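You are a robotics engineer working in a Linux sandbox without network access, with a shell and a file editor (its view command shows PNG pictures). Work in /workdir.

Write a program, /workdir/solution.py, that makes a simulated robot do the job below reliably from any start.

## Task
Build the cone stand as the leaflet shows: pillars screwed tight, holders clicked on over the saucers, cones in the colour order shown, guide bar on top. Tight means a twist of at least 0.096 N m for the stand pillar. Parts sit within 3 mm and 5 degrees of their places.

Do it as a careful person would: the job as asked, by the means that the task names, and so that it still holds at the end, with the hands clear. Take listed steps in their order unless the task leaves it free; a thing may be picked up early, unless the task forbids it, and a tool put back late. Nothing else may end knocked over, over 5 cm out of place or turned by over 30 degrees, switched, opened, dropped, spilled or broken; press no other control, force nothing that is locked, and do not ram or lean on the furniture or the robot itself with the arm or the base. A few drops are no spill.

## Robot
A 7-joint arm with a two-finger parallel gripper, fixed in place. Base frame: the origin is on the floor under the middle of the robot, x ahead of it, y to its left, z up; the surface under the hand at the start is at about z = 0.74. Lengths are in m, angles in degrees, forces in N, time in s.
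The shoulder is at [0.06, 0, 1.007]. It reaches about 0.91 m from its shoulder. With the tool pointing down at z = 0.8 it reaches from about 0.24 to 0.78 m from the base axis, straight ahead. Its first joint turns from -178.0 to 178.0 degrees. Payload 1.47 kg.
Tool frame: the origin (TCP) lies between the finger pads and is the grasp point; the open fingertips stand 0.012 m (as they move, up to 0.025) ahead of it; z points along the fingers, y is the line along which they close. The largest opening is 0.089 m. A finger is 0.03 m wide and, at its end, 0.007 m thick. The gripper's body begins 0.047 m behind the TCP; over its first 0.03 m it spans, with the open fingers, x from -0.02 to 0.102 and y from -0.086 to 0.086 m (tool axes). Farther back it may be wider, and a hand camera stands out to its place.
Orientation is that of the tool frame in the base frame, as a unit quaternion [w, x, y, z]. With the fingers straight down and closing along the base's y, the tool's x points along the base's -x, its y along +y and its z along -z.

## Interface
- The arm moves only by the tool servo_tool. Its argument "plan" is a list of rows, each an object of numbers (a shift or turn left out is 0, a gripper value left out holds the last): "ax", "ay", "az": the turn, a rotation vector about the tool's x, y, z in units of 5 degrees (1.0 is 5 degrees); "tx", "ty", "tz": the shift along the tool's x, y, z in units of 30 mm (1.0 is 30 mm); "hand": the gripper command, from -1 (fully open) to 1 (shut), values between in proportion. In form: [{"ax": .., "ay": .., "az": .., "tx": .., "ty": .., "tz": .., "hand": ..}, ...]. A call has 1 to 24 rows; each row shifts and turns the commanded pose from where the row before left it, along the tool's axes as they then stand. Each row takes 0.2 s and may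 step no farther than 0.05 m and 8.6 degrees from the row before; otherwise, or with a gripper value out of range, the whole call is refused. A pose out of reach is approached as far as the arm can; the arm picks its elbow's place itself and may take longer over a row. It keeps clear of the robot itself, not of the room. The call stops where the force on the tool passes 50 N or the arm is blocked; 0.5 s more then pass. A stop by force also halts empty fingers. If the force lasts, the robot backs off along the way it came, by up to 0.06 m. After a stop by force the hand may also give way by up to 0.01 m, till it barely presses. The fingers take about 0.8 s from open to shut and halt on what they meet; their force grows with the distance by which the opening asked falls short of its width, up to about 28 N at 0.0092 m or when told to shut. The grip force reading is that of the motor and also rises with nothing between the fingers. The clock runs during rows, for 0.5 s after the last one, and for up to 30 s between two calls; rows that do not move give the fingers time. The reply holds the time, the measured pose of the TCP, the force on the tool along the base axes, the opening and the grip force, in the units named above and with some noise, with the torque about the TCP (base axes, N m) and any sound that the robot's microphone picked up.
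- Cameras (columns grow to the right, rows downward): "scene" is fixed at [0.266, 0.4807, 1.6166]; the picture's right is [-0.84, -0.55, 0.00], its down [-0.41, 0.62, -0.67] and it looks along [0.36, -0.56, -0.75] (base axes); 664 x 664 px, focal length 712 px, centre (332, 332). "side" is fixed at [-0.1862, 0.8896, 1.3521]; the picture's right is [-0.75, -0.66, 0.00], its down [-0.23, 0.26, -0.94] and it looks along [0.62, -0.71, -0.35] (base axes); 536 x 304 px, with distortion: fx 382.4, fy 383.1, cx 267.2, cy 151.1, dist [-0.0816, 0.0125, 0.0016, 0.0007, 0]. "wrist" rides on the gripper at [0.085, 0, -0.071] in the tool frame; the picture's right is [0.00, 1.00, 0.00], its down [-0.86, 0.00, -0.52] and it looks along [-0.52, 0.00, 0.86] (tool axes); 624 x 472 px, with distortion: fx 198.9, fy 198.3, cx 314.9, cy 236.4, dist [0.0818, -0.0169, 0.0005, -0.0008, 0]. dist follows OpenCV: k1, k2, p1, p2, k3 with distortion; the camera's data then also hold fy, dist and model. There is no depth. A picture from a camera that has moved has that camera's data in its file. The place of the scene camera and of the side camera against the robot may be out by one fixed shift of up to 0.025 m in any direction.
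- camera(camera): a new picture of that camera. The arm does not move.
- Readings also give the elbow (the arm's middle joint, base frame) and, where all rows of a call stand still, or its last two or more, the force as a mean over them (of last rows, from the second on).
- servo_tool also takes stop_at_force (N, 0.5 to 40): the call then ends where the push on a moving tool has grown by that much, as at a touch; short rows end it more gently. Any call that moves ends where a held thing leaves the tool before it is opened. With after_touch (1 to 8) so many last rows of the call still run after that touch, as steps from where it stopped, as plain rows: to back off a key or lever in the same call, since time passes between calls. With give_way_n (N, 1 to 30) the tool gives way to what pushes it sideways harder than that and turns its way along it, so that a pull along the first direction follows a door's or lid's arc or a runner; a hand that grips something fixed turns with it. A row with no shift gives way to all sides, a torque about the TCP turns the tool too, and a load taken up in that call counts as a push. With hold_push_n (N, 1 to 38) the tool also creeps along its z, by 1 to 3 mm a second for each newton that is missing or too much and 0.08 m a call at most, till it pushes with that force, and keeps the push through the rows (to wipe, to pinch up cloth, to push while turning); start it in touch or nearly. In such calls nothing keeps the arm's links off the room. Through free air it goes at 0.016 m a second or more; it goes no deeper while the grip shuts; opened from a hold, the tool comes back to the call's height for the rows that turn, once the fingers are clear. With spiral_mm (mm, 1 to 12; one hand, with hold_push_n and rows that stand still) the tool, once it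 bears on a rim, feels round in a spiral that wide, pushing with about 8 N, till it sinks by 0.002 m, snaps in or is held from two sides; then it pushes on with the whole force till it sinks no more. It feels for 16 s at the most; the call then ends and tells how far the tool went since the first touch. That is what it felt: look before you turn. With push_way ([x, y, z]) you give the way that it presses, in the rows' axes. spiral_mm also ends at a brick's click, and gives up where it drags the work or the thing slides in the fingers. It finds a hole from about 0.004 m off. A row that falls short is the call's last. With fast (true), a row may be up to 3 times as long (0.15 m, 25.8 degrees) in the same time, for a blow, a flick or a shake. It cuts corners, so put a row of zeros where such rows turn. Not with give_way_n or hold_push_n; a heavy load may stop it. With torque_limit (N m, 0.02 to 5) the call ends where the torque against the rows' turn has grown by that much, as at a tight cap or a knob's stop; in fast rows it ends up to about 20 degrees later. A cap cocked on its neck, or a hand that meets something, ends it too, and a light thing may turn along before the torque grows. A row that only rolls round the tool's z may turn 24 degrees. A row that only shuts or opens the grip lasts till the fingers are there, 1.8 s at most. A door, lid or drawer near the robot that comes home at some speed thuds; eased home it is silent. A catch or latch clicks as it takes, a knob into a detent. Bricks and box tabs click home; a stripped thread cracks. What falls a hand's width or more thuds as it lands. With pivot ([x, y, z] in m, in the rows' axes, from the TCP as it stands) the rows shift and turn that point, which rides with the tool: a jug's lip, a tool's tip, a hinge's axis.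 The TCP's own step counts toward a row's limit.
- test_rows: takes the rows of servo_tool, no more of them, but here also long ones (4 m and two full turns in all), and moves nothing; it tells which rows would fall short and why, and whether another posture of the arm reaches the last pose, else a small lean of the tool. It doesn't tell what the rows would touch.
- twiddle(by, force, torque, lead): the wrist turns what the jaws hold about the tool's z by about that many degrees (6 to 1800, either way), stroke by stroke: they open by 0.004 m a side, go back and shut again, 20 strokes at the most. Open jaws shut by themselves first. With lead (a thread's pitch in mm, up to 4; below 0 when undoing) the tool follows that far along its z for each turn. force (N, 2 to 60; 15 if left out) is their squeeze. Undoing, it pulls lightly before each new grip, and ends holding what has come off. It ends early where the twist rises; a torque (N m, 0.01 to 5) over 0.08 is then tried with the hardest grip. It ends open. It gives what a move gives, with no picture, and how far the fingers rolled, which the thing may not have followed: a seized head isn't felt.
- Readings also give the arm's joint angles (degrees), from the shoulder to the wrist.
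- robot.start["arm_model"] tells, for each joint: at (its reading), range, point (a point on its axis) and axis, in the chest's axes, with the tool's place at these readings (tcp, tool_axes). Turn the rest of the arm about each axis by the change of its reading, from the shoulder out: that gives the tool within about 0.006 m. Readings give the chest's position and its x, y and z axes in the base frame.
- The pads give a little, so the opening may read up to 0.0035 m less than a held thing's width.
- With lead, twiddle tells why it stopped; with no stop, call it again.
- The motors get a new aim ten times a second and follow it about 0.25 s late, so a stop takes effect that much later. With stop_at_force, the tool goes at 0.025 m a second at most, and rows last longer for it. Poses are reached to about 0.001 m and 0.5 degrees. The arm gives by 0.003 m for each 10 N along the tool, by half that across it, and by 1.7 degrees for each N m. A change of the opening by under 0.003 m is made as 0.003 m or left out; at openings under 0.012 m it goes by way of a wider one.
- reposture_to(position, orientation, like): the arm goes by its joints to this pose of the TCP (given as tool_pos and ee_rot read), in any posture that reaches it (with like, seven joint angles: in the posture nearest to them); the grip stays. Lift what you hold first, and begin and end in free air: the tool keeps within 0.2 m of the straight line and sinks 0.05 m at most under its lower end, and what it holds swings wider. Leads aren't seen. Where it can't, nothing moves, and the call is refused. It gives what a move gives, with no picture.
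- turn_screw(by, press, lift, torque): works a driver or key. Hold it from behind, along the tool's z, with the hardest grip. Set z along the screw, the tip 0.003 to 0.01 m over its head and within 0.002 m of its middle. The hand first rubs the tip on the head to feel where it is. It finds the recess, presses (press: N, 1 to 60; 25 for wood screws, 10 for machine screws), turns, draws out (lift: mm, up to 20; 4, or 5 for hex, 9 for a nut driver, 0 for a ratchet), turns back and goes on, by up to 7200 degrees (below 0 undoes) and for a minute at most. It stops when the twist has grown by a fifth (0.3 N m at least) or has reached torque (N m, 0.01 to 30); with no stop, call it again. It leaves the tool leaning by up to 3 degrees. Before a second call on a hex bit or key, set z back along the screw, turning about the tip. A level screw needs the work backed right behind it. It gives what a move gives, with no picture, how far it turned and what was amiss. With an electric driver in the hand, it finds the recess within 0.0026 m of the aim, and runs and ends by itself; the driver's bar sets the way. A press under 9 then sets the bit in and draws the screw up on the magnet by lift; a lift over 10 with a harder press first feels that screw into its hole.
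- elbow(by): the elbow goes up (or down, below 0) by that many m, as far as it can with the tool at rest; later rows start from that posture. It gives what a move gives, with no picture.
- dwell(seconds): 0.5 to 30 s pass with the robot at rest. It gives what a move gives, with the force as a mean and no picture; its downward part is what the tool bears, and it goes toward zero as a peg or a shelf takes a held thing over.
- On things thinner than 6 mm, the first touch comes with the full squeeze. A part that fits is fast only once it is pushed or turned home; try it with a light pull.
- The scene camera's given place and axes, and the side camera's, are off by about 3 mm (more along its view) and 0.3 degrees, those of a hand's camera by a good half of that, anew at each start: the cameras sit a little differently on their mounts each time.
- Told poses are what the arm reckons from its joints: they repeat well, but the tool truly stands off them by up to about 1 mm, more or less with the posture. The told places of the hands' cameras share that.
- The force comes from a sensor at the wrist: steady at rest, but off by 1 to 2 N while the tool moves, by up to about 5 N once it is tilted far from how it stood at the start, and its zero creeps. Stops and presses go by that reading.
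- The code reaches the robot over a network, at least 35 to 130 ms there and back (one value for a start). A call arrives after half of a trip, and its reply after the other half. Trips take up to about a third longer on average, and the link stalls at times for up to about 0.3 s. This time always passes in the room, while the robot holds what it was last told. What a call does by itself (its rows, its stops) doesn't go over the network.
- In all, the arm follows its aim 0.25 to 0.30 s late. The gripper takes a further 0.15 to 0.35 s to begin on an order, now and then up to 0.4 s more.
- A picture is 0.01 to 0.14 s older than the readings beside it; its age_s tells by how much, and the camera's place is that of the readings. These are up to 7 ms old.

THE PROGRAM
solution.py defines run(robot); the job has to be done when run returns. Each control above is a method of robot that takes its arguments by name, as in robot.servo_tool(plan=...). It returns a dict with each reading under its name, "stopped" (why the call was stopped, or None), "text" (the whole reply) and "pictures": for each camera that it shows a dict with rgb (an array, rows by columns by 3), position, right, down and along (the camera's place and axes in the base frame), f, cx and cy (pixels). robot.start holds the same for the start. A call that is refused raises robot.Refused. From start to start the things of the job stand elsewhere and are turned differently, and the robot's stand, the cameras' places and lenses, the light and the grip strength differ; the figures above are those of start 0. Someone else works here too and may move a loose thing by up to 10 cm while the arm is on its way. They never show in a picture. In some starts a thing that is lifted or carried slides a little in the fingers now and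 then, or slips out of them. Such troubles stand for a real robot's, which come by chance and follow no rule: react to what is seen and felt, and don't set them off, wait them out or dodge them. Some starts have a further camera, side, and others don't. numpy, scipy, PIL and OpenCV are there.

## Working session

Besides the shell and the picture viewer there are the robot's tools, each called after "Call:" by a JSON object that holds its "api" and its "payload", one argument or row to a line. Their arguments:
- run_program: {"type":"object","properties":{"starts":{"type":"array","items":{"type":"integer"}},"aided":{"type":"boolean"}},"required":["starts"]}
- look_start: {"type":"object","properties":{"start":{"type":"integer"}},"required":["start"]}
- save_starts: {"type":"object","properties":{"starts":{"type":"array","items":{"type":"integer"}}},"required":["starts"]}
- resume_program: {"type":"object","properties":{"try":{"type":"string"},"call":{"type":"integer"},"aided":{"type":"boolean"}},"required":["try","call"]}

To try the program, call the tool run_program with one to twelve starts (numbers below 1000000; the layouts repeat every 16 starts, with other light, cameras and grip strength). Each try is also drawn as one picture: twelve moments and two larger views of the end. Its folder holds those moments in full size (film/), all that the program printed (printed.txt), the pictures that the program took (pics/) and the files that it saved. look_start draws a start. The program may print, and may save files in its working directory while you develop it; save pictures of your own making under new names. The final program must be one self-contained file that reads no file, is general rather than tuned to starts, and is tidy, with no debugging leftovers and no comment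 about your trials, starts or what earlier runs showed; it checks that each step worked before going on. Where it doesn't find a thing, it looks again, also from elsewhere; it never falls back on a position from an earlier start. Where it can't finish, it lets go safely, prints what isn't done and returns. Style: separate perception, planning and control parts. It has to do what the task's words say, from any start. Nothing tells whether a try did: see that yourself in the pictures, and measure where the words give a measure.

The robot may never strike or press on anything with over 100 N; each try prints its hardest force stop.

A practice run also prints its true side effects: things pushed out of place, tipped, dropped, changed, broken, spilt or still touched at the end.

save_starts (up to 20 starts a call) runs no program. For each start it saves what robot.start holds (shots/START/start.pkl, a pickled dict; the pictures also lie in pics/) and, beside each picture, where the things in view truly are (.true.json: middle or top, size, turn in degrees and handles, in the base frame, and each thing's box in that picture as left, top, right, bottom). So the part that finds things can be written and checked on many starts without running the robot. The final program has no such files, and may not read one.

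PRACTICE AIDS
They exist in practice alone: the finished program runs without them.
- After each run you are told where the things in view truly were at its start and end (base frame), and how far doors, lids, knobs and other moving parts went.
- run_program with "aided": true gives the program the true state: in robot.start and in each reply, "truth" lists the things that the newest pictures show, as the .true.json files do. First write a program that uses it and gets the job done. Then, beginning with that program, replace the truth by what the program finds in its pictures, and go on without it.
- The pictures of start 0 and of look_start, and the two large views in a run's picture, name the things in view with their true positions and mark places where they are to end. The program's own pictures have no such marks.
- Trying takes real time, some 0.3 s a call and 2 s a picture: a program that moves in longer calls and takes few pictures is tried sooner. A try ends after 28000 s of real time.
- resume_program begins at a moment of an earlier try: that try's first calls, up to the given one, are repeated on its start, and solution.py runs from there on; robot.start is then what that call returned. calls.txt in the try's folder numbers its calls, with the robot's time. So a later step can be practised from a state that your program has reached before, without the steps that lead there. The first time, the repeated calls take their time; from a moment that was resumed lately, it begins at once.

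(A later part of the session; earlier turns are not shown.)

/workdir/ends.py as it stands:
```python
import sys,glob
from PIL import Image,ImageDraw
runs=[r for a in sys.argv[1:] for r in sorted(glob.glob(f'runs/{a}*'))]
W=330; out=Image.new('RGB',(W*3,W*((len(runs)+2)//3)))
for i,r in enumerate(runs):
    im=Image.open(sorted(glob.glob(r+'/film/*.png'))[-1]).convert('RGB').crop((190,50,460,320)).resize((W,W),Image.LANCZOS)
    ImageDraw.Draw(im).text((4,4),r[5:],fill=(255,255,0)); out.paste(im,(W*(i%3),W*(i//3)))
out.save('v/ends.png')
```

View /workdir/v/ends.png

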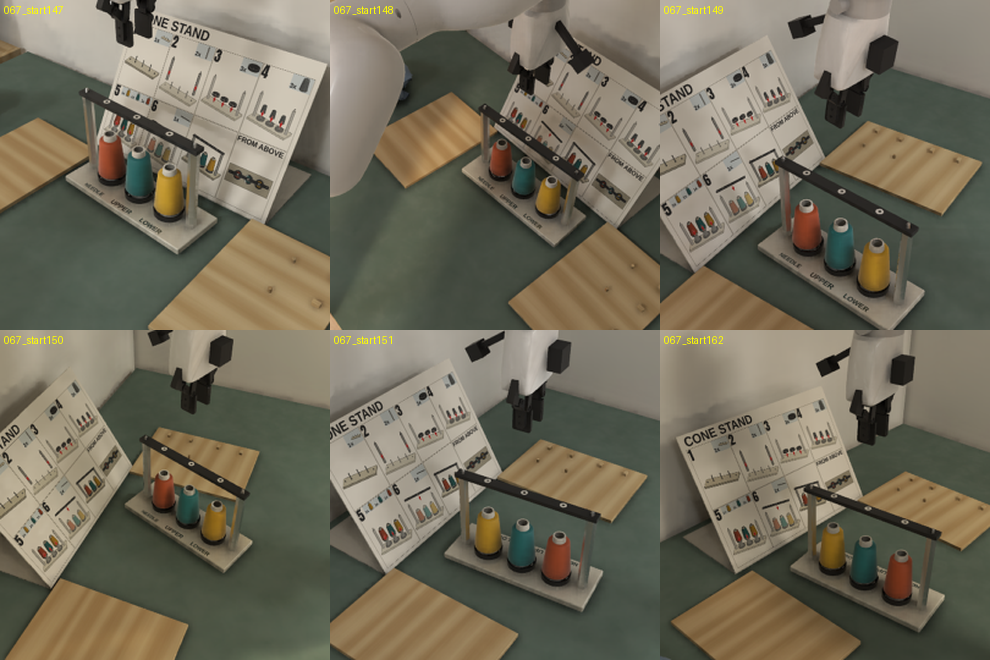

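Call:
{"api": "run_program", "payload": {
  "starts": [152,153,154,155,157,172],
  "aided": false
}}

```text
start 152: the program ran to its end; ended at 1224 s after 526 calls; force stops 0; side effects: none; picture: runs/068_start152/film.png
truly, at the start (base frame, m): cone stand base middle [0.557, -0.019, 0.774], turned -88.0 degrees; cone saucer middle [0.529, 0.222, 0.755], turned 170.0 degrees; overlocker cone middle [0.744, 0.326, 0.799], turned -64.0 degrees; cone saucer middle [0.688, 0.154, 0.755], turned 1.0 degrees; overlocker cone middle [0.428, 0.403, 0.763], turned 33.0 degrees; cone saucer middle [0.709, 0.232, 0.755], turned -81.0 degrees; overlocker cone middle [0.617, 0.3, 0.799], turned 90.0 degrees; thread guide bar middle [0.617, -0.405, 0.761], turned 0.0 degrees; stand pillar middle [0.637, -0.335, 0.839], turned 90.0 degrees; stand pillar middle [0.717, -0.335, 0.839], turned 90.0 degrees; cone holder middle [0.592, -0.199, 0.755], turned 116.0 degrees; cone holder middle [0.504, -0.192, 0.755], turned 103.0 degrees; cone holder middle [0.565, -0.289, 0.764], turned 115.0 degrees; pillar parts board middle [0.617, -0.33, 0.749], turned -90.0 degrees
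truly, at the end (base frame, m): cone stand base middle [0.558, -0.019, 0.774], turned -88.0 degrees; cone saucer middle [0.56, 0.055, 0.762], turned -154.0 degrees; overlocker cone middle [0.56, 0.056, 0.81], turned -42.0 degrees; cone saucer middle [0.565, -0.093, 0.762], turned 34.0 degrees; overlocker cone middle [0.564, -0.019, 0.81], turned -153.0 degrees; cone saucer middle [0.563, -0.018, 0.762], turned -158.0 degrees; overlocker cone middle [0.565, -0.093, 0.81], turned -57.0 degrees; thread guide bar middle [0.563, -0.018, 0.925], turned -88.0 degrees; stand pillar middle [0.559, 0.109, 0.846], turned 167.0 degrees; stand pillar middle [0.567, -0.147, 0.846], turned 83.0 degrees; cone holder middle [0.565, -0.094, 0.785], turned -112.0 degrees; cone holder middle [0.563, -0.019, 0.785], turned -176.0 degrees; cone holder middle [0.56, 0.056, 0.785], turned 145.0 degrees; cone stand leaflet middle [0.862, -0.039, 0.873], turned -90.0 degrees; cone parts board middle [0.617, 0.25, 0.744], turned -90.0 degrees
Setback: a move was stopped: stopped in row 16: the held thing left the tool; the commanded pose is now the measured one.
The cone stand is built.

start 153: the program ran to its end; ended at 1260 s after 552 calls; force stops 0; side effects: none; picture: runs/068_start153/film.png
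truly, at the start (base frame, m): cone stand base middle [0.681, -0.036, 0.774], turned -85.0 degrees; cone saucer middle [0.484, 0.176, 0.755], turned 108.0 degrees; overlocker cone middle [0.722, 0.335, 0.799], turned 69.0 degrees; cone saucer middle [0.609, 0.224, 0.755], turned 178.0 degrees; overlocker cone middle [0.389, 0.289, 0.763], turned -88.0 degrees; cone saucer middle [0.712, 0.2, 0.755], turned 90.0 degrees; overlocker cone middle [0.571, 0.345, 0.799], turned 26.0 degrees; thread guide bar middle [0.617, -0.405, 0.761], turned 0.0 degrees; stand pillar middle [0.637, -0.335, 0.839], turned 90.0 degrees; stand pillar middle [0.717, -0.335, 0.839], turned 90.0 degrees; cone holder middle [0.558, -0.281, 0.764], turned 36.0 degrees; cone holder middle [0.502, -0.176, 0.755], turned 49.0 degrees; cone holder middle [0.711, -0.243, 0.764], turned -4.0 degrees; pillar parts board middle [0.617, -0.33, 0.749], turned -90.0 degrees
truly, at the end (base frame, m): cone stand base middle [0.682, -0.036, 0.774], turned -86.0 degrees; cone saucer middle [0.692, -0.11, 0.762], turned 12.0 degrees; overlocker cone middle [0.681, 0.041, 0.81], turned 107.0 degrees; cone saucer middle [0.681, 0.04, 0.762], turned -155.0 degrees; overlocker cone middle [0.686, -0.036, 0.81], turned 141.0 degrees; cone saucer middle [0.687, -0.036, 0.762], turned 32.0 degrees; overlocker cone middle [0.692, -0.111, 0.81], turned -145.0 degrees; thread guide bar middle [0.686, -0.035, 0.925], turned -85.0 degrees; stand pillar middle [0.677, 0.092, 0.846], turned 157.0 degrees; stand pillar middle [0.696, -0.163, 0.846], turned 87.0 degrees; cone holder middle [0.687, -0.036, 0.785], turned -89.0 degrees; cone holder middle [0.681, 0.039, 0.786], turned 113.0 degrees; cone holder middle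 [0.692, -0.11, 0.785], turned -128.0 degrees; cone stand leaflet middle [0.862, -0.039, 0.873], turned -90.0 degrees
Setback: a move was stopped: stopped in row 10: the held thing left the tool; the commanded pose is now the measured one.
Setback: a move was stopped: stopped in row 20: the held thing left the tool; the commanded pose is now the measured one.
Setback: a move was stopped: stopped in row 13: the held thing left the tool; the commanded pose is now the measured one.
The cone stand is built.

start 154: the program ran to its end; ended at 983 s after 435 calls; force stops 0; side effects: none; picture: runs/068_start154/film.png
truly, at the start (base frame, m): cone stand base middle [0.572, 0.097, 0.774], turned 4.0 degrees; cone saucer middle [0.491, 0.309, 0.755], turned -58.0 degrees; overlocker cone middle [0.736, 0.417, 0.799], turned 123.0 degrees; cone saucer middle [0.599, 0.285, 0.755], turned 93.0 degrees; overlocker cone middle [0.493, 0.42, 0.799], turned 82.0 degrees; cone saucer middle [0.697, 0.26, 0.755], turned 49.0 degrees; overlocker cone middle [0.598, 0.392, 0.799], turned -71.0 degrees; thread guide bar middle [0.62, -0.311, 0.761], turned 0.0 degrees; stand pillar middle [0.641, -0.241, 0.839], turned 90.0 degrees; stand pillar middle [0.721, -0.242, 0.839], turned 90.0 degrees; cone holder middle [0.529, -0.06, 0.755], turned -47.0 degrees; cone holder middle [0.587, -0.207, 0.764], turned -44.0 degrees; cone holder middle [0.672, -0.137, 0.764], turned 7.0 degrees; cone parts board middle [0.617, 0.35, 0.744], turned -90.0 degrees
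truly, at the end (base frame, m): cone stand base middle [0.572, 0.097, 0.774], turned 4.0 degrees; cone saucer middle [0.647, 0.108, 0.762], turned -30.0 degrees; overlocker cone middle [0.496, 0.097, 0.81], turned -40.0 degrees; cone saucer middle [0.498, 0.097, 0.762], turned 99.0 degrees; overlocker cone middle [0.571, 0.103, 0.81], turned 57.0 degrees; cone saucer middle [0.571, 0.102, 0.762], turned 30.0 degrees; overlocker cone middle [0.645, 0.108, 0.81], turned -73.0 degrees; thread guide bar middle [0.572, 0.102, 0.925], turned 4.0 degrees; stand pillar middle [0.444, 0.094, 0.846], turned 115.0 degrees; stand pillar middle [0.699, 0.111, 0.846], turned 102.0 degrees; cone holder middle [0.497, 0.097, 0.785], turned -51.0 degrees; cone holder middle [0.572, 0.102, 0.785], turned 135.0 degrees; cone holder middle [0.646, 0.107, 0.785], turned -54.0 degrees; cone stand leaflet middle [0.867, 0.053, 0.873], turned -90.0 degrees; cone parts board middle [0.617, 0.35, 0.744], turned -90.0 degrees
The cone stand is built.

start 155: the program ran to its end; ended at 977 s after 423 calls; force stops 0; side effects: none; picture: runs/068_start155/film.png
truly, at the start (base frame, m): cone stand base middle [0.589, 0.012, 0.774], turned -110.0 degrees; cone saucer middle [0.522, 0.25, 0.755], turned 90.0 degrees; overlocker cone middle [0.741, 0.334, 0.799], turned -41.0 degrees; cone saucer middle [0.617, 0.25, 0.755], turned 90.0 degrees; overlocker cone middle [0.522, 0.35, 0.799], turned 90.0 degrees; cone saucer middle [0.7, 0.224, 0.755], turned -108.0 degrees; overlocker cone middle [0.604, 0.322, 0.799], turned -84.0 degrees; thread guide bar middle [0.62, -0.365, 0.761], turned 0.0 degrees; stand pillar middle [0.64, -0.295, 0.839], turned 90.0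 degrees; stand pillar middle [0.72, -0.296, 0.839], turned 90.0 degrees; cone holder middle [0.508, -0.28, 0.764], turned -75.0 degrees; cone holder middle [0.58, -0.228, 0.764], turned -161.0 degrees; cone holder middle [0.669, -0.247, 0.764], turned -62.0 degrees; pillar parts board middle [0.62, -0.29, 0.749], turned -90.0 degrees
truly, at the end (base frame, m): cone stand base middle [0.589, 0.012, 0.774], turned -110.0 degrees; cone saucer middle [0.593, 0.01, 0.762], turned 149.0 degrees; overlocker cone middle [0.619, 0.08, 0.81], turned -42.0 degrees; cone saucer middle [0.569, -0.06, 0.762], turned 151.0 degrees; overlocker cone middle [0.594, 0.009, 0.81], turned 78.0 degrees; cone saucer middle [0.619, 0.08, 0.762], turned -87.0 degrees; overlocker cone middle [0.567, -0.059, 0.81], turned -179.0 degrees; thread guide bar middle [0.594, 0.01, 0.925], turned 70.0 degrees; stand pillar middle [0.638, 0.131, 0.846], turned 167.0 degrees; stand pillar middle [0.55, -0.11, 0.846], turned 90.0 degrees; cone holder middle [0.619, 0.081, 0.785], turned 149.0 degrees; cone holder middle [0.594, 0.01, 0.785], turned 58.0 degrees; cone holder middle [0.568, -0.06, 0.785], turned 56.0 degrees; cone stand leaflet middle [0.868, -0.001, 0.873], turned -90.0 degrees
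The cone stand is built.

start 157: the program ran to its end; ended at 1119 s after 508 calls; force stops 0; side effects: none; picture: runs/068_start157/film.png
truly, at the start (base frame, m): cone stand base middle [0.572, -0.081, 0.774], turned -18.0 degrees; cone saucer middle [0.482, 0.111, 0.755], turned 66.0 degrees; overlocker cone middle [0.825, 0.255, 0.763], turned 66.0 degrees; cone saucer middle [0.603, 0.108, 0.755], turned 179.0 degrees; overlocker cone middle [0.488, 0.277, 0.799], turned 104.0 degrees; cone saucer middle [0.684, 0.134, 0.755], turned -85.0 degrees; overlocker cone middle [0.597, 0.251, 0.799], turned -125.0 degrees; thread guide bar middle [0.617, -0.455, 0.761], turned 0.0 degrees; stand pillar middle [0.637, -0.385, 0.839], turned 90.0 degrees; stand pillar middle [0.717, -0.385, 0.839], turned 90.0 degrees; cone holder middle [0.666, -0.333, 0.764], turned -118.0 degrees; cone holder middle [0.513, -0.17, 0.755], turned 136.0 degrees; cone holder middle [0.712, -0.224, 0.755], turned 40.0 degrees; pillar parts board middle [0.617, -0.38, 0.749], turned -90.0 degrees
truly, at the end (base frame, m): cone stand base middle [0.572, -0.081, 0.774], turned -18.0 degrees; cone saucer middle [0.644, -0.1, 0.762], turned 124.0 degrees; overlocker cone middle [0.503, -0.053, 0.81], turned -19.0 degrees; cone saucer middle [0.501, -0.053, 0.762], turned 150.0 degrees; overlocker cone middle [0.574, -0.077, 0.81], turned 73.0 degrees; cone saucer middle [0.573, -0.076, 0.762], turned -115.0 degrees; overlocker cone middle [0.645, -0.1, 0.81], turned -123.0 degrees; thread guide bar middle [0.573, -0.076, 0.925], turned -18.0 degrees; stand pillar middle [0.452, -0.037, 0.846], turned 150.0 degrees; stand pillar middle [0.695, -0.116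, 0.846], turned 140.0 degrees; cone holder middle [0.573, -0.076, 0.785], turned -166.0 degrees; cone holder middle [0.502, -0.053, 0.785], turned 108.0 degrees; cone holder middle [0.644, -0.1, 0.785], turned -61.0 degrees; cone stand leaflet middle [0.862, -0.09, 0.873], turned -90.0 degrees; cone parts board middle [0.608, 0.191, 0.744], turned -88.0 degrees
The cone stand is built.

start 172: the program ran to its end; ended at 1239 s after 581 calls; force stops 0; side effects: none; picture: runs/068_start172/film.png
truly, at the start (base frame, m): cone stand base middle [0.581, 0.082, 0.774], turned 168.0 degrees; cone saucer middle [0.489, 0.297, 0.755], turned -44.0 degrees; overlocker cone middle [0.728, 0.382, 0.799], turned -142.0 degrees; cone saucer middle [0.629, 0.292, 0.755], turned 121.0 degrees; overlocker cone middle [0.522, 0.4, 0.799], turned 90.0 degrees; cone saucer middle [0.712, 0.3, 0.755], turned 90.0 degrees; overlocker cone middle [0.617, 0.378, 0.799], turned -1.0 degrees; thread guide bar middle [0.617, -0.305, 0.761], turned 0.0 degrees; stand pillar middle [0.637, -0.235, 0.839], turned 90.0 degrees; stand pillar middle [0.717, -0.235, 0.839], turned 90.0 degrees; cone holder middle [0.628, -0.149, 0.764], turned -88.0 degrees; cone holder middle [0.704, -0.178, 0.764], turned 143.0 degrees; cone holder middle [0.543, -0.253, 0.764], turned -72.0 degrees; cone parts board middle [0.617, 0.35, 0.744], turned -90.0 degrees
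truly, at the end (base frame, m): cone stand base middle [0.579, 0.081, 0.774], turned 169.0 degrees; cone saucer middle [0.652, 0.062, 0.762], turned -46.0 degrees; overlocker cone middle [0.651, 0.062, 0.81], turned -139.0 degrees; cone saucer middle [0.577, 0.076, 0.762], turned 157.0 degrees; overlocker cone middle [0.578, 0.076, 0.81], turned 68.0 degrees; cone saucer middle [0.504, 0.091, 0.762], turned -171.0 degrees; overlocker cone middle [0.504, 0.091, 0.81], turned 103.0 degrees; thread guide bar middle [0.577, 0.076, 0.925], turned -11.0 degrees; stand pillar middle [0.703, 0.051, 0.846], turned 102.0 degrees; stand pillar middle [0.452, 0.102, 0.846], turned -28.0 degrees; cone holder middle [0.578, 0.076, 0.785], turned -90.0 degrees; cone holder middle [0.651, 0.062, 0.785], turned -177.0 degrees; cone holder middle [0.504, 0.091, 0.785], turned 131.0 degrees; cone stand leaflet middle [0.862, 0.061, 0.873], turned -90.0 degrees; cone parts board middle [0.617, 0.35, 0.744], turned -90.0 degrees
Setback: a move was stopped: stopped in row 2: the held thing left the tool; the commanded pose is now the measured one.
Setback: a move was stopped: stopped in row 12: the held thing left the tool; the commanded pose is now the measured one.
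Setback: a move was stopped: stopped in row 16: the held thing left the tool; the commanded pose is now the measured one.
The cone stand is built.
```

```bash
cd /workdir && cmp solution.py final_v6.py && echo same && python ends.py 068 && wc -l solution.py
```

```text
same
2640 solution.py
```

View /workdir/v/ends.png

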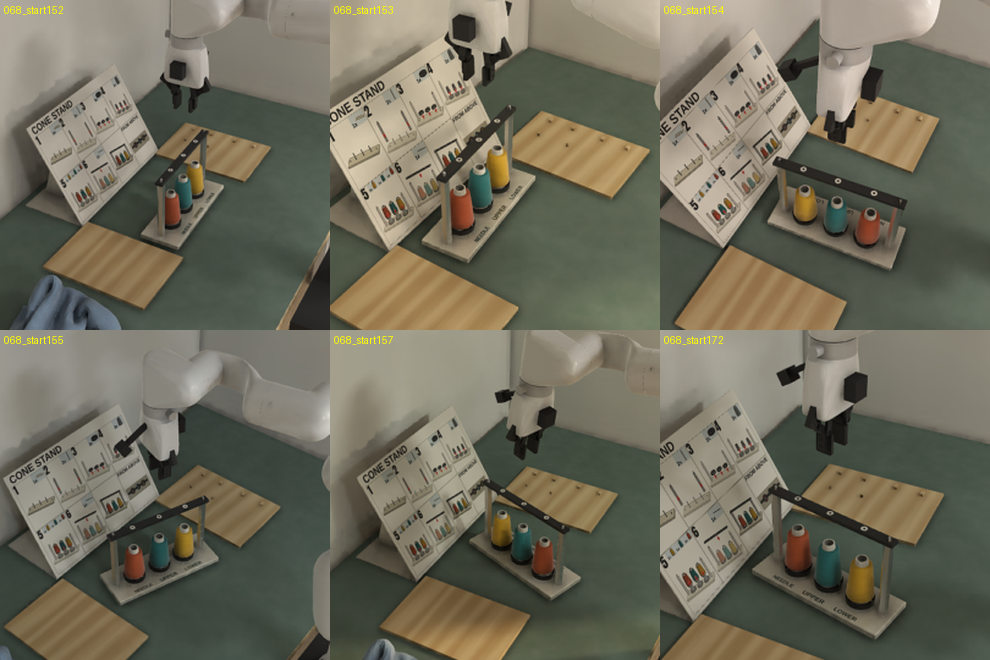

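Call:
{"api": "run_program", "payload": {
  "starts": [158,159,160,161]
}}

```text
start 158: the program ran to its end; ended at 1169 s after 525 calls; force stops 0; side effects: none; picture: runs/069_start158/film.png
truly, at the start (base frame, m): cone stand base middle [0.556, -0.032, 0.774], turned 95.0 degrees; cone saucer middle [0.488, 0.199, 0.755], turned 17.0 degrees; overlocker cone middle [0.807, 0.403, 0.763], turned -36.0 degrees; cone saucer middle [0.578, 0.227, 0.755], turned 45.0 degrees; overlocker cone middle [0.474, 0.324, 0.799], turned -159.0 degrees; cone saucer middle [0.712, 0.2, 0.755], turned 90.0 degrees; overlocker cone middle [0.622, 0.326, 0.799], turned 2.0 degrees; thread guide bar middle [0.617, -0.405, 0.761], turned 0.0 degrees; stand pillar middle [0.637, -0.335, 0.839], turned 90.0 degrees; stand pillar middle [0.717, -0.335, 0.839], turned 90.0 degrees; cone holder middle [0.627, -0.278, 0.764], turned -93.0 degrees; cone holder middle [0.587, -0.344, 0.764], turned -78.0 degrees; cone holder middle [0.65, -0.18, 0.755], turned 140.0 degrees; pillar parts board middle [0.617, -0.33, 0.749], turned -90.0 degrees
truly, at the end (base frame, m): cone stand base middle [0.557, -0.036, 0.774], turned 95.0 degrees; cone saucer middle [0.546, 0.039, 0.762], turned 174.0 degrees; overlocker cone middle [0.559, -0.11, 0.81], turned 146.0 degrees; cone saucer middle [0.559, -0.11, 0.762], turned 12.0 degrees; overlocker cone middle [0.554, -0.037, 0.81], turned 157.0 degrees; cone saucer middle [0.553, -0.035, 0.762], turned 33.0 degrees; overlocker cone middle [0.547, 0.04, 0.81], turned 37.0 degrees; thread guide bar middle [0.553, -0.036, 0.925], turned -85.0 degrees; stand pillar middle [0.564, -0.164, 0.846], turned 132.0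 degrees; stand pillar middle [0.541, 0.091, 0.846], turned 101.0 degrees; cone holder middle [0.552, -0.036, 0.785], turned -102.0 degrees; cone holder middle [0.559, -0.111, 0.785], turned -149.0 degrees; cone holder middle [0.545, 0.038, 0.785], turned -177.0 degrees; cone stand leaflet middle [0.862, -0.039, 0.873], turned -90.0 degrees
Setback: a move was stopped: stopped in row 9: the held thing left the tool; the commanded pose is now the measured one.
Setback: a move was stopped: stopped in row 16: the held thing left the tool; the commanded pose is now the measured one.
The cone stand is built.

start 159: the program ran to its end; ended at 1195 s after 517 calls; force stops 0; side effects: none; picture: runs/069_start159/film.png
truly, at the start (base frame, m): cone stand base middle [0.578, 0.061, 0.774], turned 8.0 degrees; cone saucer middle [0.485, 0.293, 0.755], turned 66.0 degrees; overlocker cone middle [0.755, 0.391, 0.799], turned 164.0 degrees; cone saucer middle [0.614, 0.292, 0.755], turned 91.0 degrees; overlocker cone middle [0.496, 0.389, 0.799], turned -138.0 degrees; cone saucer middle [0.709, 0.294, 0.755], turned 91.0 degrees; overlocker cone middle [0.653, 0.493, 0.768], turned 179.0 degrees; thread guide bar middle [0.617, -0.305, 0.761], turned 0.0 degrees; stand pillar middle [0.637, -0.235, 0.839], turned 90.0 degrees; stand pillar middle [0.717, -0.235, 0.839], turned 90.0 degrees; cone holder middle [0.566, -0.096, 0.755], turned 141.0 degrees; cone holder middle [0.577, -0.2, 0.764], turned -126.0 degrees; cone holder middle [0.525, -0.065, 0.755], turned -14.0 degrees; pillar parts board middle [0.617, -0.23, 0.749], turned -90.0 degrees
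truly, at the end (base frame, m): cone stand base middle [0.578, 0.061, 0.774], turned 9.0 degrees; cone saucer middle [0.651, 0.077, 0.762], turned 100.0 degrees; overlocker cone middle [0.503, 0.055, 0.81], turned -82.0 degrees; cone saucer middle [0.576, 0.066, 0.762], turned 57.0 degrees; overlocker cone middle [0.578, 0.066, 0.81], turned 174.0 degrees; cone saucer middle [0.502, 0.055, 0.762], turned -60.0 degrees; overlocker cone middle [0.652, 0.077, 0.81], turned -44.0 degrees; thread guide bar middle [0.577, 0.067, 0.925], turned 9.0 degrees; stand pillar middle [0.45, 0.047, 0.846], turned 104.0 degrees; stand pillar middle [0.703, 0.085, 0.846], turned 106.0 degrees; cone holder middle [0.651, 0.077, 0.785], turned 74.0 degrees; cone holder middle [0.503, 0.055, 0.785], turned -95.0 degrees; cone holder middle [0.577, 0.066, 0.785], turned -105.0 degrees; cone stand leaflet middle [0.862, 0.061, 0.873], turned -90.0 degrees; cone parts board middle [0.613, 0.342, 0.744], turned -89.0 degrees
Setback: a move was stopped: stopped in row 4: the held thing left the tool; the commanded pose is now the measured one.
Setback: the saucer has slipped.
Setback: the yellow cone has left its place.
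The cone stand is built.

start 160: the program ran to its end; ended at 938 s after 400 calls; force stops 0; side effects: none; picture: runs/069_start160/film.png
truly, at the start (base frame, m): cone stand base middle [0.646, -0.101, 0.774], turned -96.0 degrees; cone saucer middle [0.468, 0.174, 0.754], turned -169.0 degrees; overlocker cone middle [0.711, 0.288, 0.799], turned -75.0 degrees; cone saucer middle [0.619, 0.17, 0.755], turned -109.0 degrees; overlocker cone middle [0.546, 0.261, 0.799], turned 91.0 degrees; cone saucer middle [0.712, 0.15, 0.755], turned 90.0 degrees; overlocker cone middle [0.617, 0.25, 0.799], turned 90.0 degrees; thread guide bar middle [0.617, -0.455, 0.761], turned 0.0 degrees; stand pillar middle [0.637, -0.385, 0.839], turned 90.0 degrees; stand pillar middle [0.717, -0.385, 0.839], turned 90.0 degrees; cone holder middle [0.554, -0.373, 0.764], turned -87.0 degrees; cone holder middle [0.489, -0.345, 0.764], turned -175.0 degrees; cone holder middle [0.538, -0.239, 0.755], turned 45.0 degrees; blue sample shorts middle [0.6, 0.443, 0.771], its own corners (two of the hem, then the upper outer ends) [[0.558, 0.403, 0.741], [0.685, 0.431, 0.742], [0.65, 0.48, 0.741], [0.514, 0.49, 0.741]], the middle of its top edge [0.603, 0.551, 0.744], 23% lying open; cone parts board middle [0.617, 0.2, 0.744], turned -90.0 degrees
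truly, at the end (base frame, m): cone stand base middle [0.646, -0.101, 0.774], turned -96.0 degrees; cone saucer middle [0.644, -0.177, 0.762], turned -38.0 degrees; overlocker cone middle [0.659, -0.028, 0.81], turned -60.0 degrees; cone saucer middle [0.652, -0.102, 0.762], turned 153.0 degrees; overlocker cone middle [0.652, -0.101, 0.81], turned 71.0 degrees; cone saucer middle [0.658, -0.027, 0.762], turned 116.0 degrees; overlocker cone middle [0.643, -0.176, 0.81], turned 14.0 degrees; thread guide bar middle [0.652, -0.101, 0.925], turned -96.0 degrees; stand pillar middle [0.665, 0.026, 0.846], turned 163.0 degrees; stand pillar middle [0.637, -0.229, 0.846], turned 76.0 degrees; cone holder middle [0.651, -0.102, 0.785], turned 77.0 degrees; cone holder middle [0.659, -0.027, 0.785], turned 98.0 degrees; cone holder middle [0.643, -0.176, 0.785], turned 160.0 degrees; cone stand leaflet middle [0.862, -0.09, 0.873], turned -90.0 degrees; pillar parts board middle [0.617, -0.38, 0.749], turned -90.0 degrees
The cone stand is built.

start 161: the program ran to its end; ended at 1173 s after 492 calls; force stops 0; side effects: none; picture: runs/069_start161/film.png
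truly, at the start (base frame, m): cone stand base middle [0.625, -0.085, 0.774], turned 91.0 degrees; cone saucer middle [0.469, 0.21, 0.755], turned -62.0 degrees; overlocker cone middle [0.704, 0.279, 0.799], turned 50.0 degrees; cone saucer middle [0.575, 0.147, 0.755], turned 91.0 degrees; overlocker cone middle [0.413, 0.362, 0.763], turned 43.0 degrees; cone saucer middle [0.69, 0.146, 0.755], turned -60.0 degrees; overlocker cone middle [0.555, 0.254, 0.799], turned 173.0 degrees; thread guide bar middle [0.617, -0.455, 0.761], turned 0.0 degrees; stand pillar middle [0.637, -0.385, 0.839], turned 90.0 degrees; stand pillar middle [0.717, -0.385, 0.839], turned 90.0 degrees; cone holder middle [0.67, -0.328, 0.764], turned -124.0 degrees; cone holder middle [0.517, -0.242, 0.755], turned 60.0 degrees; cone holder middle [0.564, -0.367, 0.764], turned 120.0 degrees; cone parts board middle [0.608, 0.213, 0.744], turned -90.0 degrees; blue sample shorts middle [0.599, 0.443, 0.771], its own corners (two of the hem, then the upper outer ends) [[0.558, 0.403, 0.741], [0.685, 0.431, 0.742], [0.65, 0.481, 0.741], [0.514, 0.49, 0.741]], the middle of its top edge [0.603, 0.551, 0.744], 23% lying open
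truly, at the end (base frame, m): cone stand base middle [0.625, -0.084, 0.774], turned 91.0 degrees; cone saucer middle [0.619, -0.009, 0.762], turned -73.0 degrees; overlocker cone middle [0.62, -0.159, 0.81], turned 34.0 degrees; cone saucer middle [0.621, -0.159, 0.762], turned 1.0 degrees; overlocker cone middle [0.62, -0.084, 0.81], turned 128.0 degrees; cone saucer middle [0.62, -0.084, 0.762], turned -116.0 degrees; overlocker cone middle [0.619, -0.01, 0.81], turned -153.0 degrees; thread guide bar middle [0.62, -0.084, 0.925], turned -89.0 degrees; stand pillar middle [0.622, -0.212, 0.846], turned 140.0 degrees; stand pillar middle [0.617, 0.044, 0.846], turned 94.0 degrees; cone holder middle [0.621, -0.159, 0.785], turned -124.0 degrees; cone holder middle [0.618, -0.009, 0.785], turned 92.0 degrees; cone holder middle [0.62, -0.084, 0.785], turned 62.0 degrees; cone stand leaflet middle [0.862, -0.089, 0.873], turned -90.0 degrees
Setback: a move was stopped: stopped in row 12: the held thing left the tool; the commanded pose is now the measured one.
Setback: a move was stopped: stopped in row 22: the held thing left the tool; the commanded pose is now the measured one.
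Setback: a move was stopped: stopped in row 10: the held thing left the tool; the commanded pose is now the measured one.
The cone stand is built.
```

```bash
cd /workdir && python ends.py 069 && cat runs/069_start159/printed.txt
```

```text
Setback: a move was stopped: stopped in row 4: the held thing left the tool; the commanded pose is now the measured one.
Setback: the saucer has slipped.
Setback: the yellow cone has left its place.
The cone stand is built.
```

View /workdir/v/ends.png

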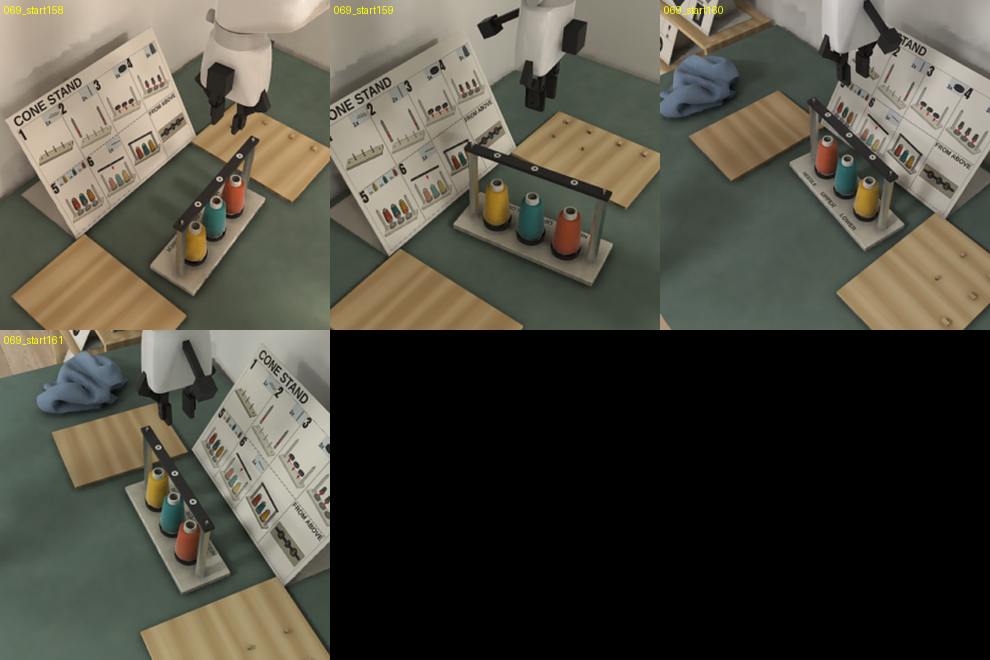

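```bash
cd /workdir && python -m py_compile solution.py && echo compiles; grep -nE "open\(|np\.load|imread|imwrite|pickle|json|truth|savez|\.save\(" solution.py | head; echo ---; grep -niE "start [0-9]|trial|earlier run|debug|TODO|FIXME|practice" solution.py | head; echo ---; grep -nE "^import|^from" solution.py; echo ---; grep -n "print(" solution.py; echo ---; sed -n 1,30p solution.py; python -m pyflakes solution.py 2>&1 | head; echo ---; for d in runs/067_* runs/068_* runs/069_*; do echo "$d slips=$(grep -cE 'held thing left|has slipped' $d/printed.txt) | $(grep -vE 'held thing left' $d/printed.txt | tr '\n' '|')"; done
```

```text
compiles
---
963:def best_fit(thing, trials, views, others, is_possible=lambda copy: True):
964:    """Fits copies of a thing from trials of (pose, prior, reaches); the first is favoured."""
966:    copies = [Thing(thing.kind, frame, slack=thing.slack) for frame, _, _ in trials]
967:    for copy, (_, prior, reaches) in zip(copies, trials):
1119:def distinct(trials, count):
1120:    """The best things among trials of (merit, thing), each with a place of its own."""
1122:    for _, thing in sorted(trials, key=lambda trial: -trial[0]):
1141:    trials = []
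1147:                trials.append((favour * thing.match, thing))
1148:    sure = [thing for thing in distinct(trials, count) if thing.match > 0.275]
---
6:import collections
7:import contextlib
8:import functools
9:import itertools
10:import re
11:from dataclasses import dataclass
13:import cv2
14:import numpy as np
15:from scipy import ndimage
16:from scipy.spatial import ConvexHull
17:from scipy.spatial.transform import Rotation
---
2621:                print(f"Setback: {trouble}.")
2638:        print(f"Stopped: {reason}. Not mounted: {', '.join(builder.undone()) or 'nothing'}.")
2640:        print("The cone stand is built.")
---
"""Builds a cone stand from its loose parts with one arm, a gripper and the wrist camera.

Sections: geometry, the kit, the robot's shape, perception, planning, control, the job.
Lengths are in metres, angles in degrees, and poses are 4 x 4 matrices in the base frame.
"""
import collections
import contextlib
import functools
import itertools
import re
from dataclasses import dataclass

import cv2
import numpy as np
from scipy import ndimage
from scipy.spatial import ConvexHull
from scipy.spatial.transform import Rotation

# ======================================================================================
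# Geometry
# ======================================================================================

UP = np.array([0.0, 0.0, 1.0])


def pose(position=(0, 0, 0), rotation=np.eye(3)):
    result = np.eye(4)
    result[:3, :3], result[:3, 3] = rotation, position
    return result

python3.13: No module named pyflakes
---
runs/067_start147 slips=0 | The cone stand is built.|
runs/067_start148 slips=1 | Setback: the red cone has slipped.|The cone stand is built.|
runs/067_start149 slips=0 | The cone stand is built.|
runs/067_start150 slips=1 | Setback: the saucer is not where it was.|The cone stand is built.|
runs/067_start151 slips=0 | Setback: the saucer is not where it was.|The cone stand is built.|
runs/067_start162 slips=0 | The cone stand is built.|
runs/068_start152 slips=1 | The cone stand is built.|
runs/068_start153 slips=3 | The cone stand is built.|
runs/068_start154 slips=0 | The cone stand is built.|
runs/068_start155 slips=0 | The cone stand is built.|
runs/068_start157 slips=0 | The cone stand is built.|
runs/068_start172 slips=3 | The cone stand is built.|
runs/069_start158 slips=2 | The cone stand is built.|
runs/069_start159 slips=2 | Setback: the saucer has slipped.|Setback: the yellow cone has left its place.|The cone stand is built.|
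runs/069_start160 slips=0 | The cone stand is built.|
runs/069_start161 slips=3 | The cone stand is built.|
```

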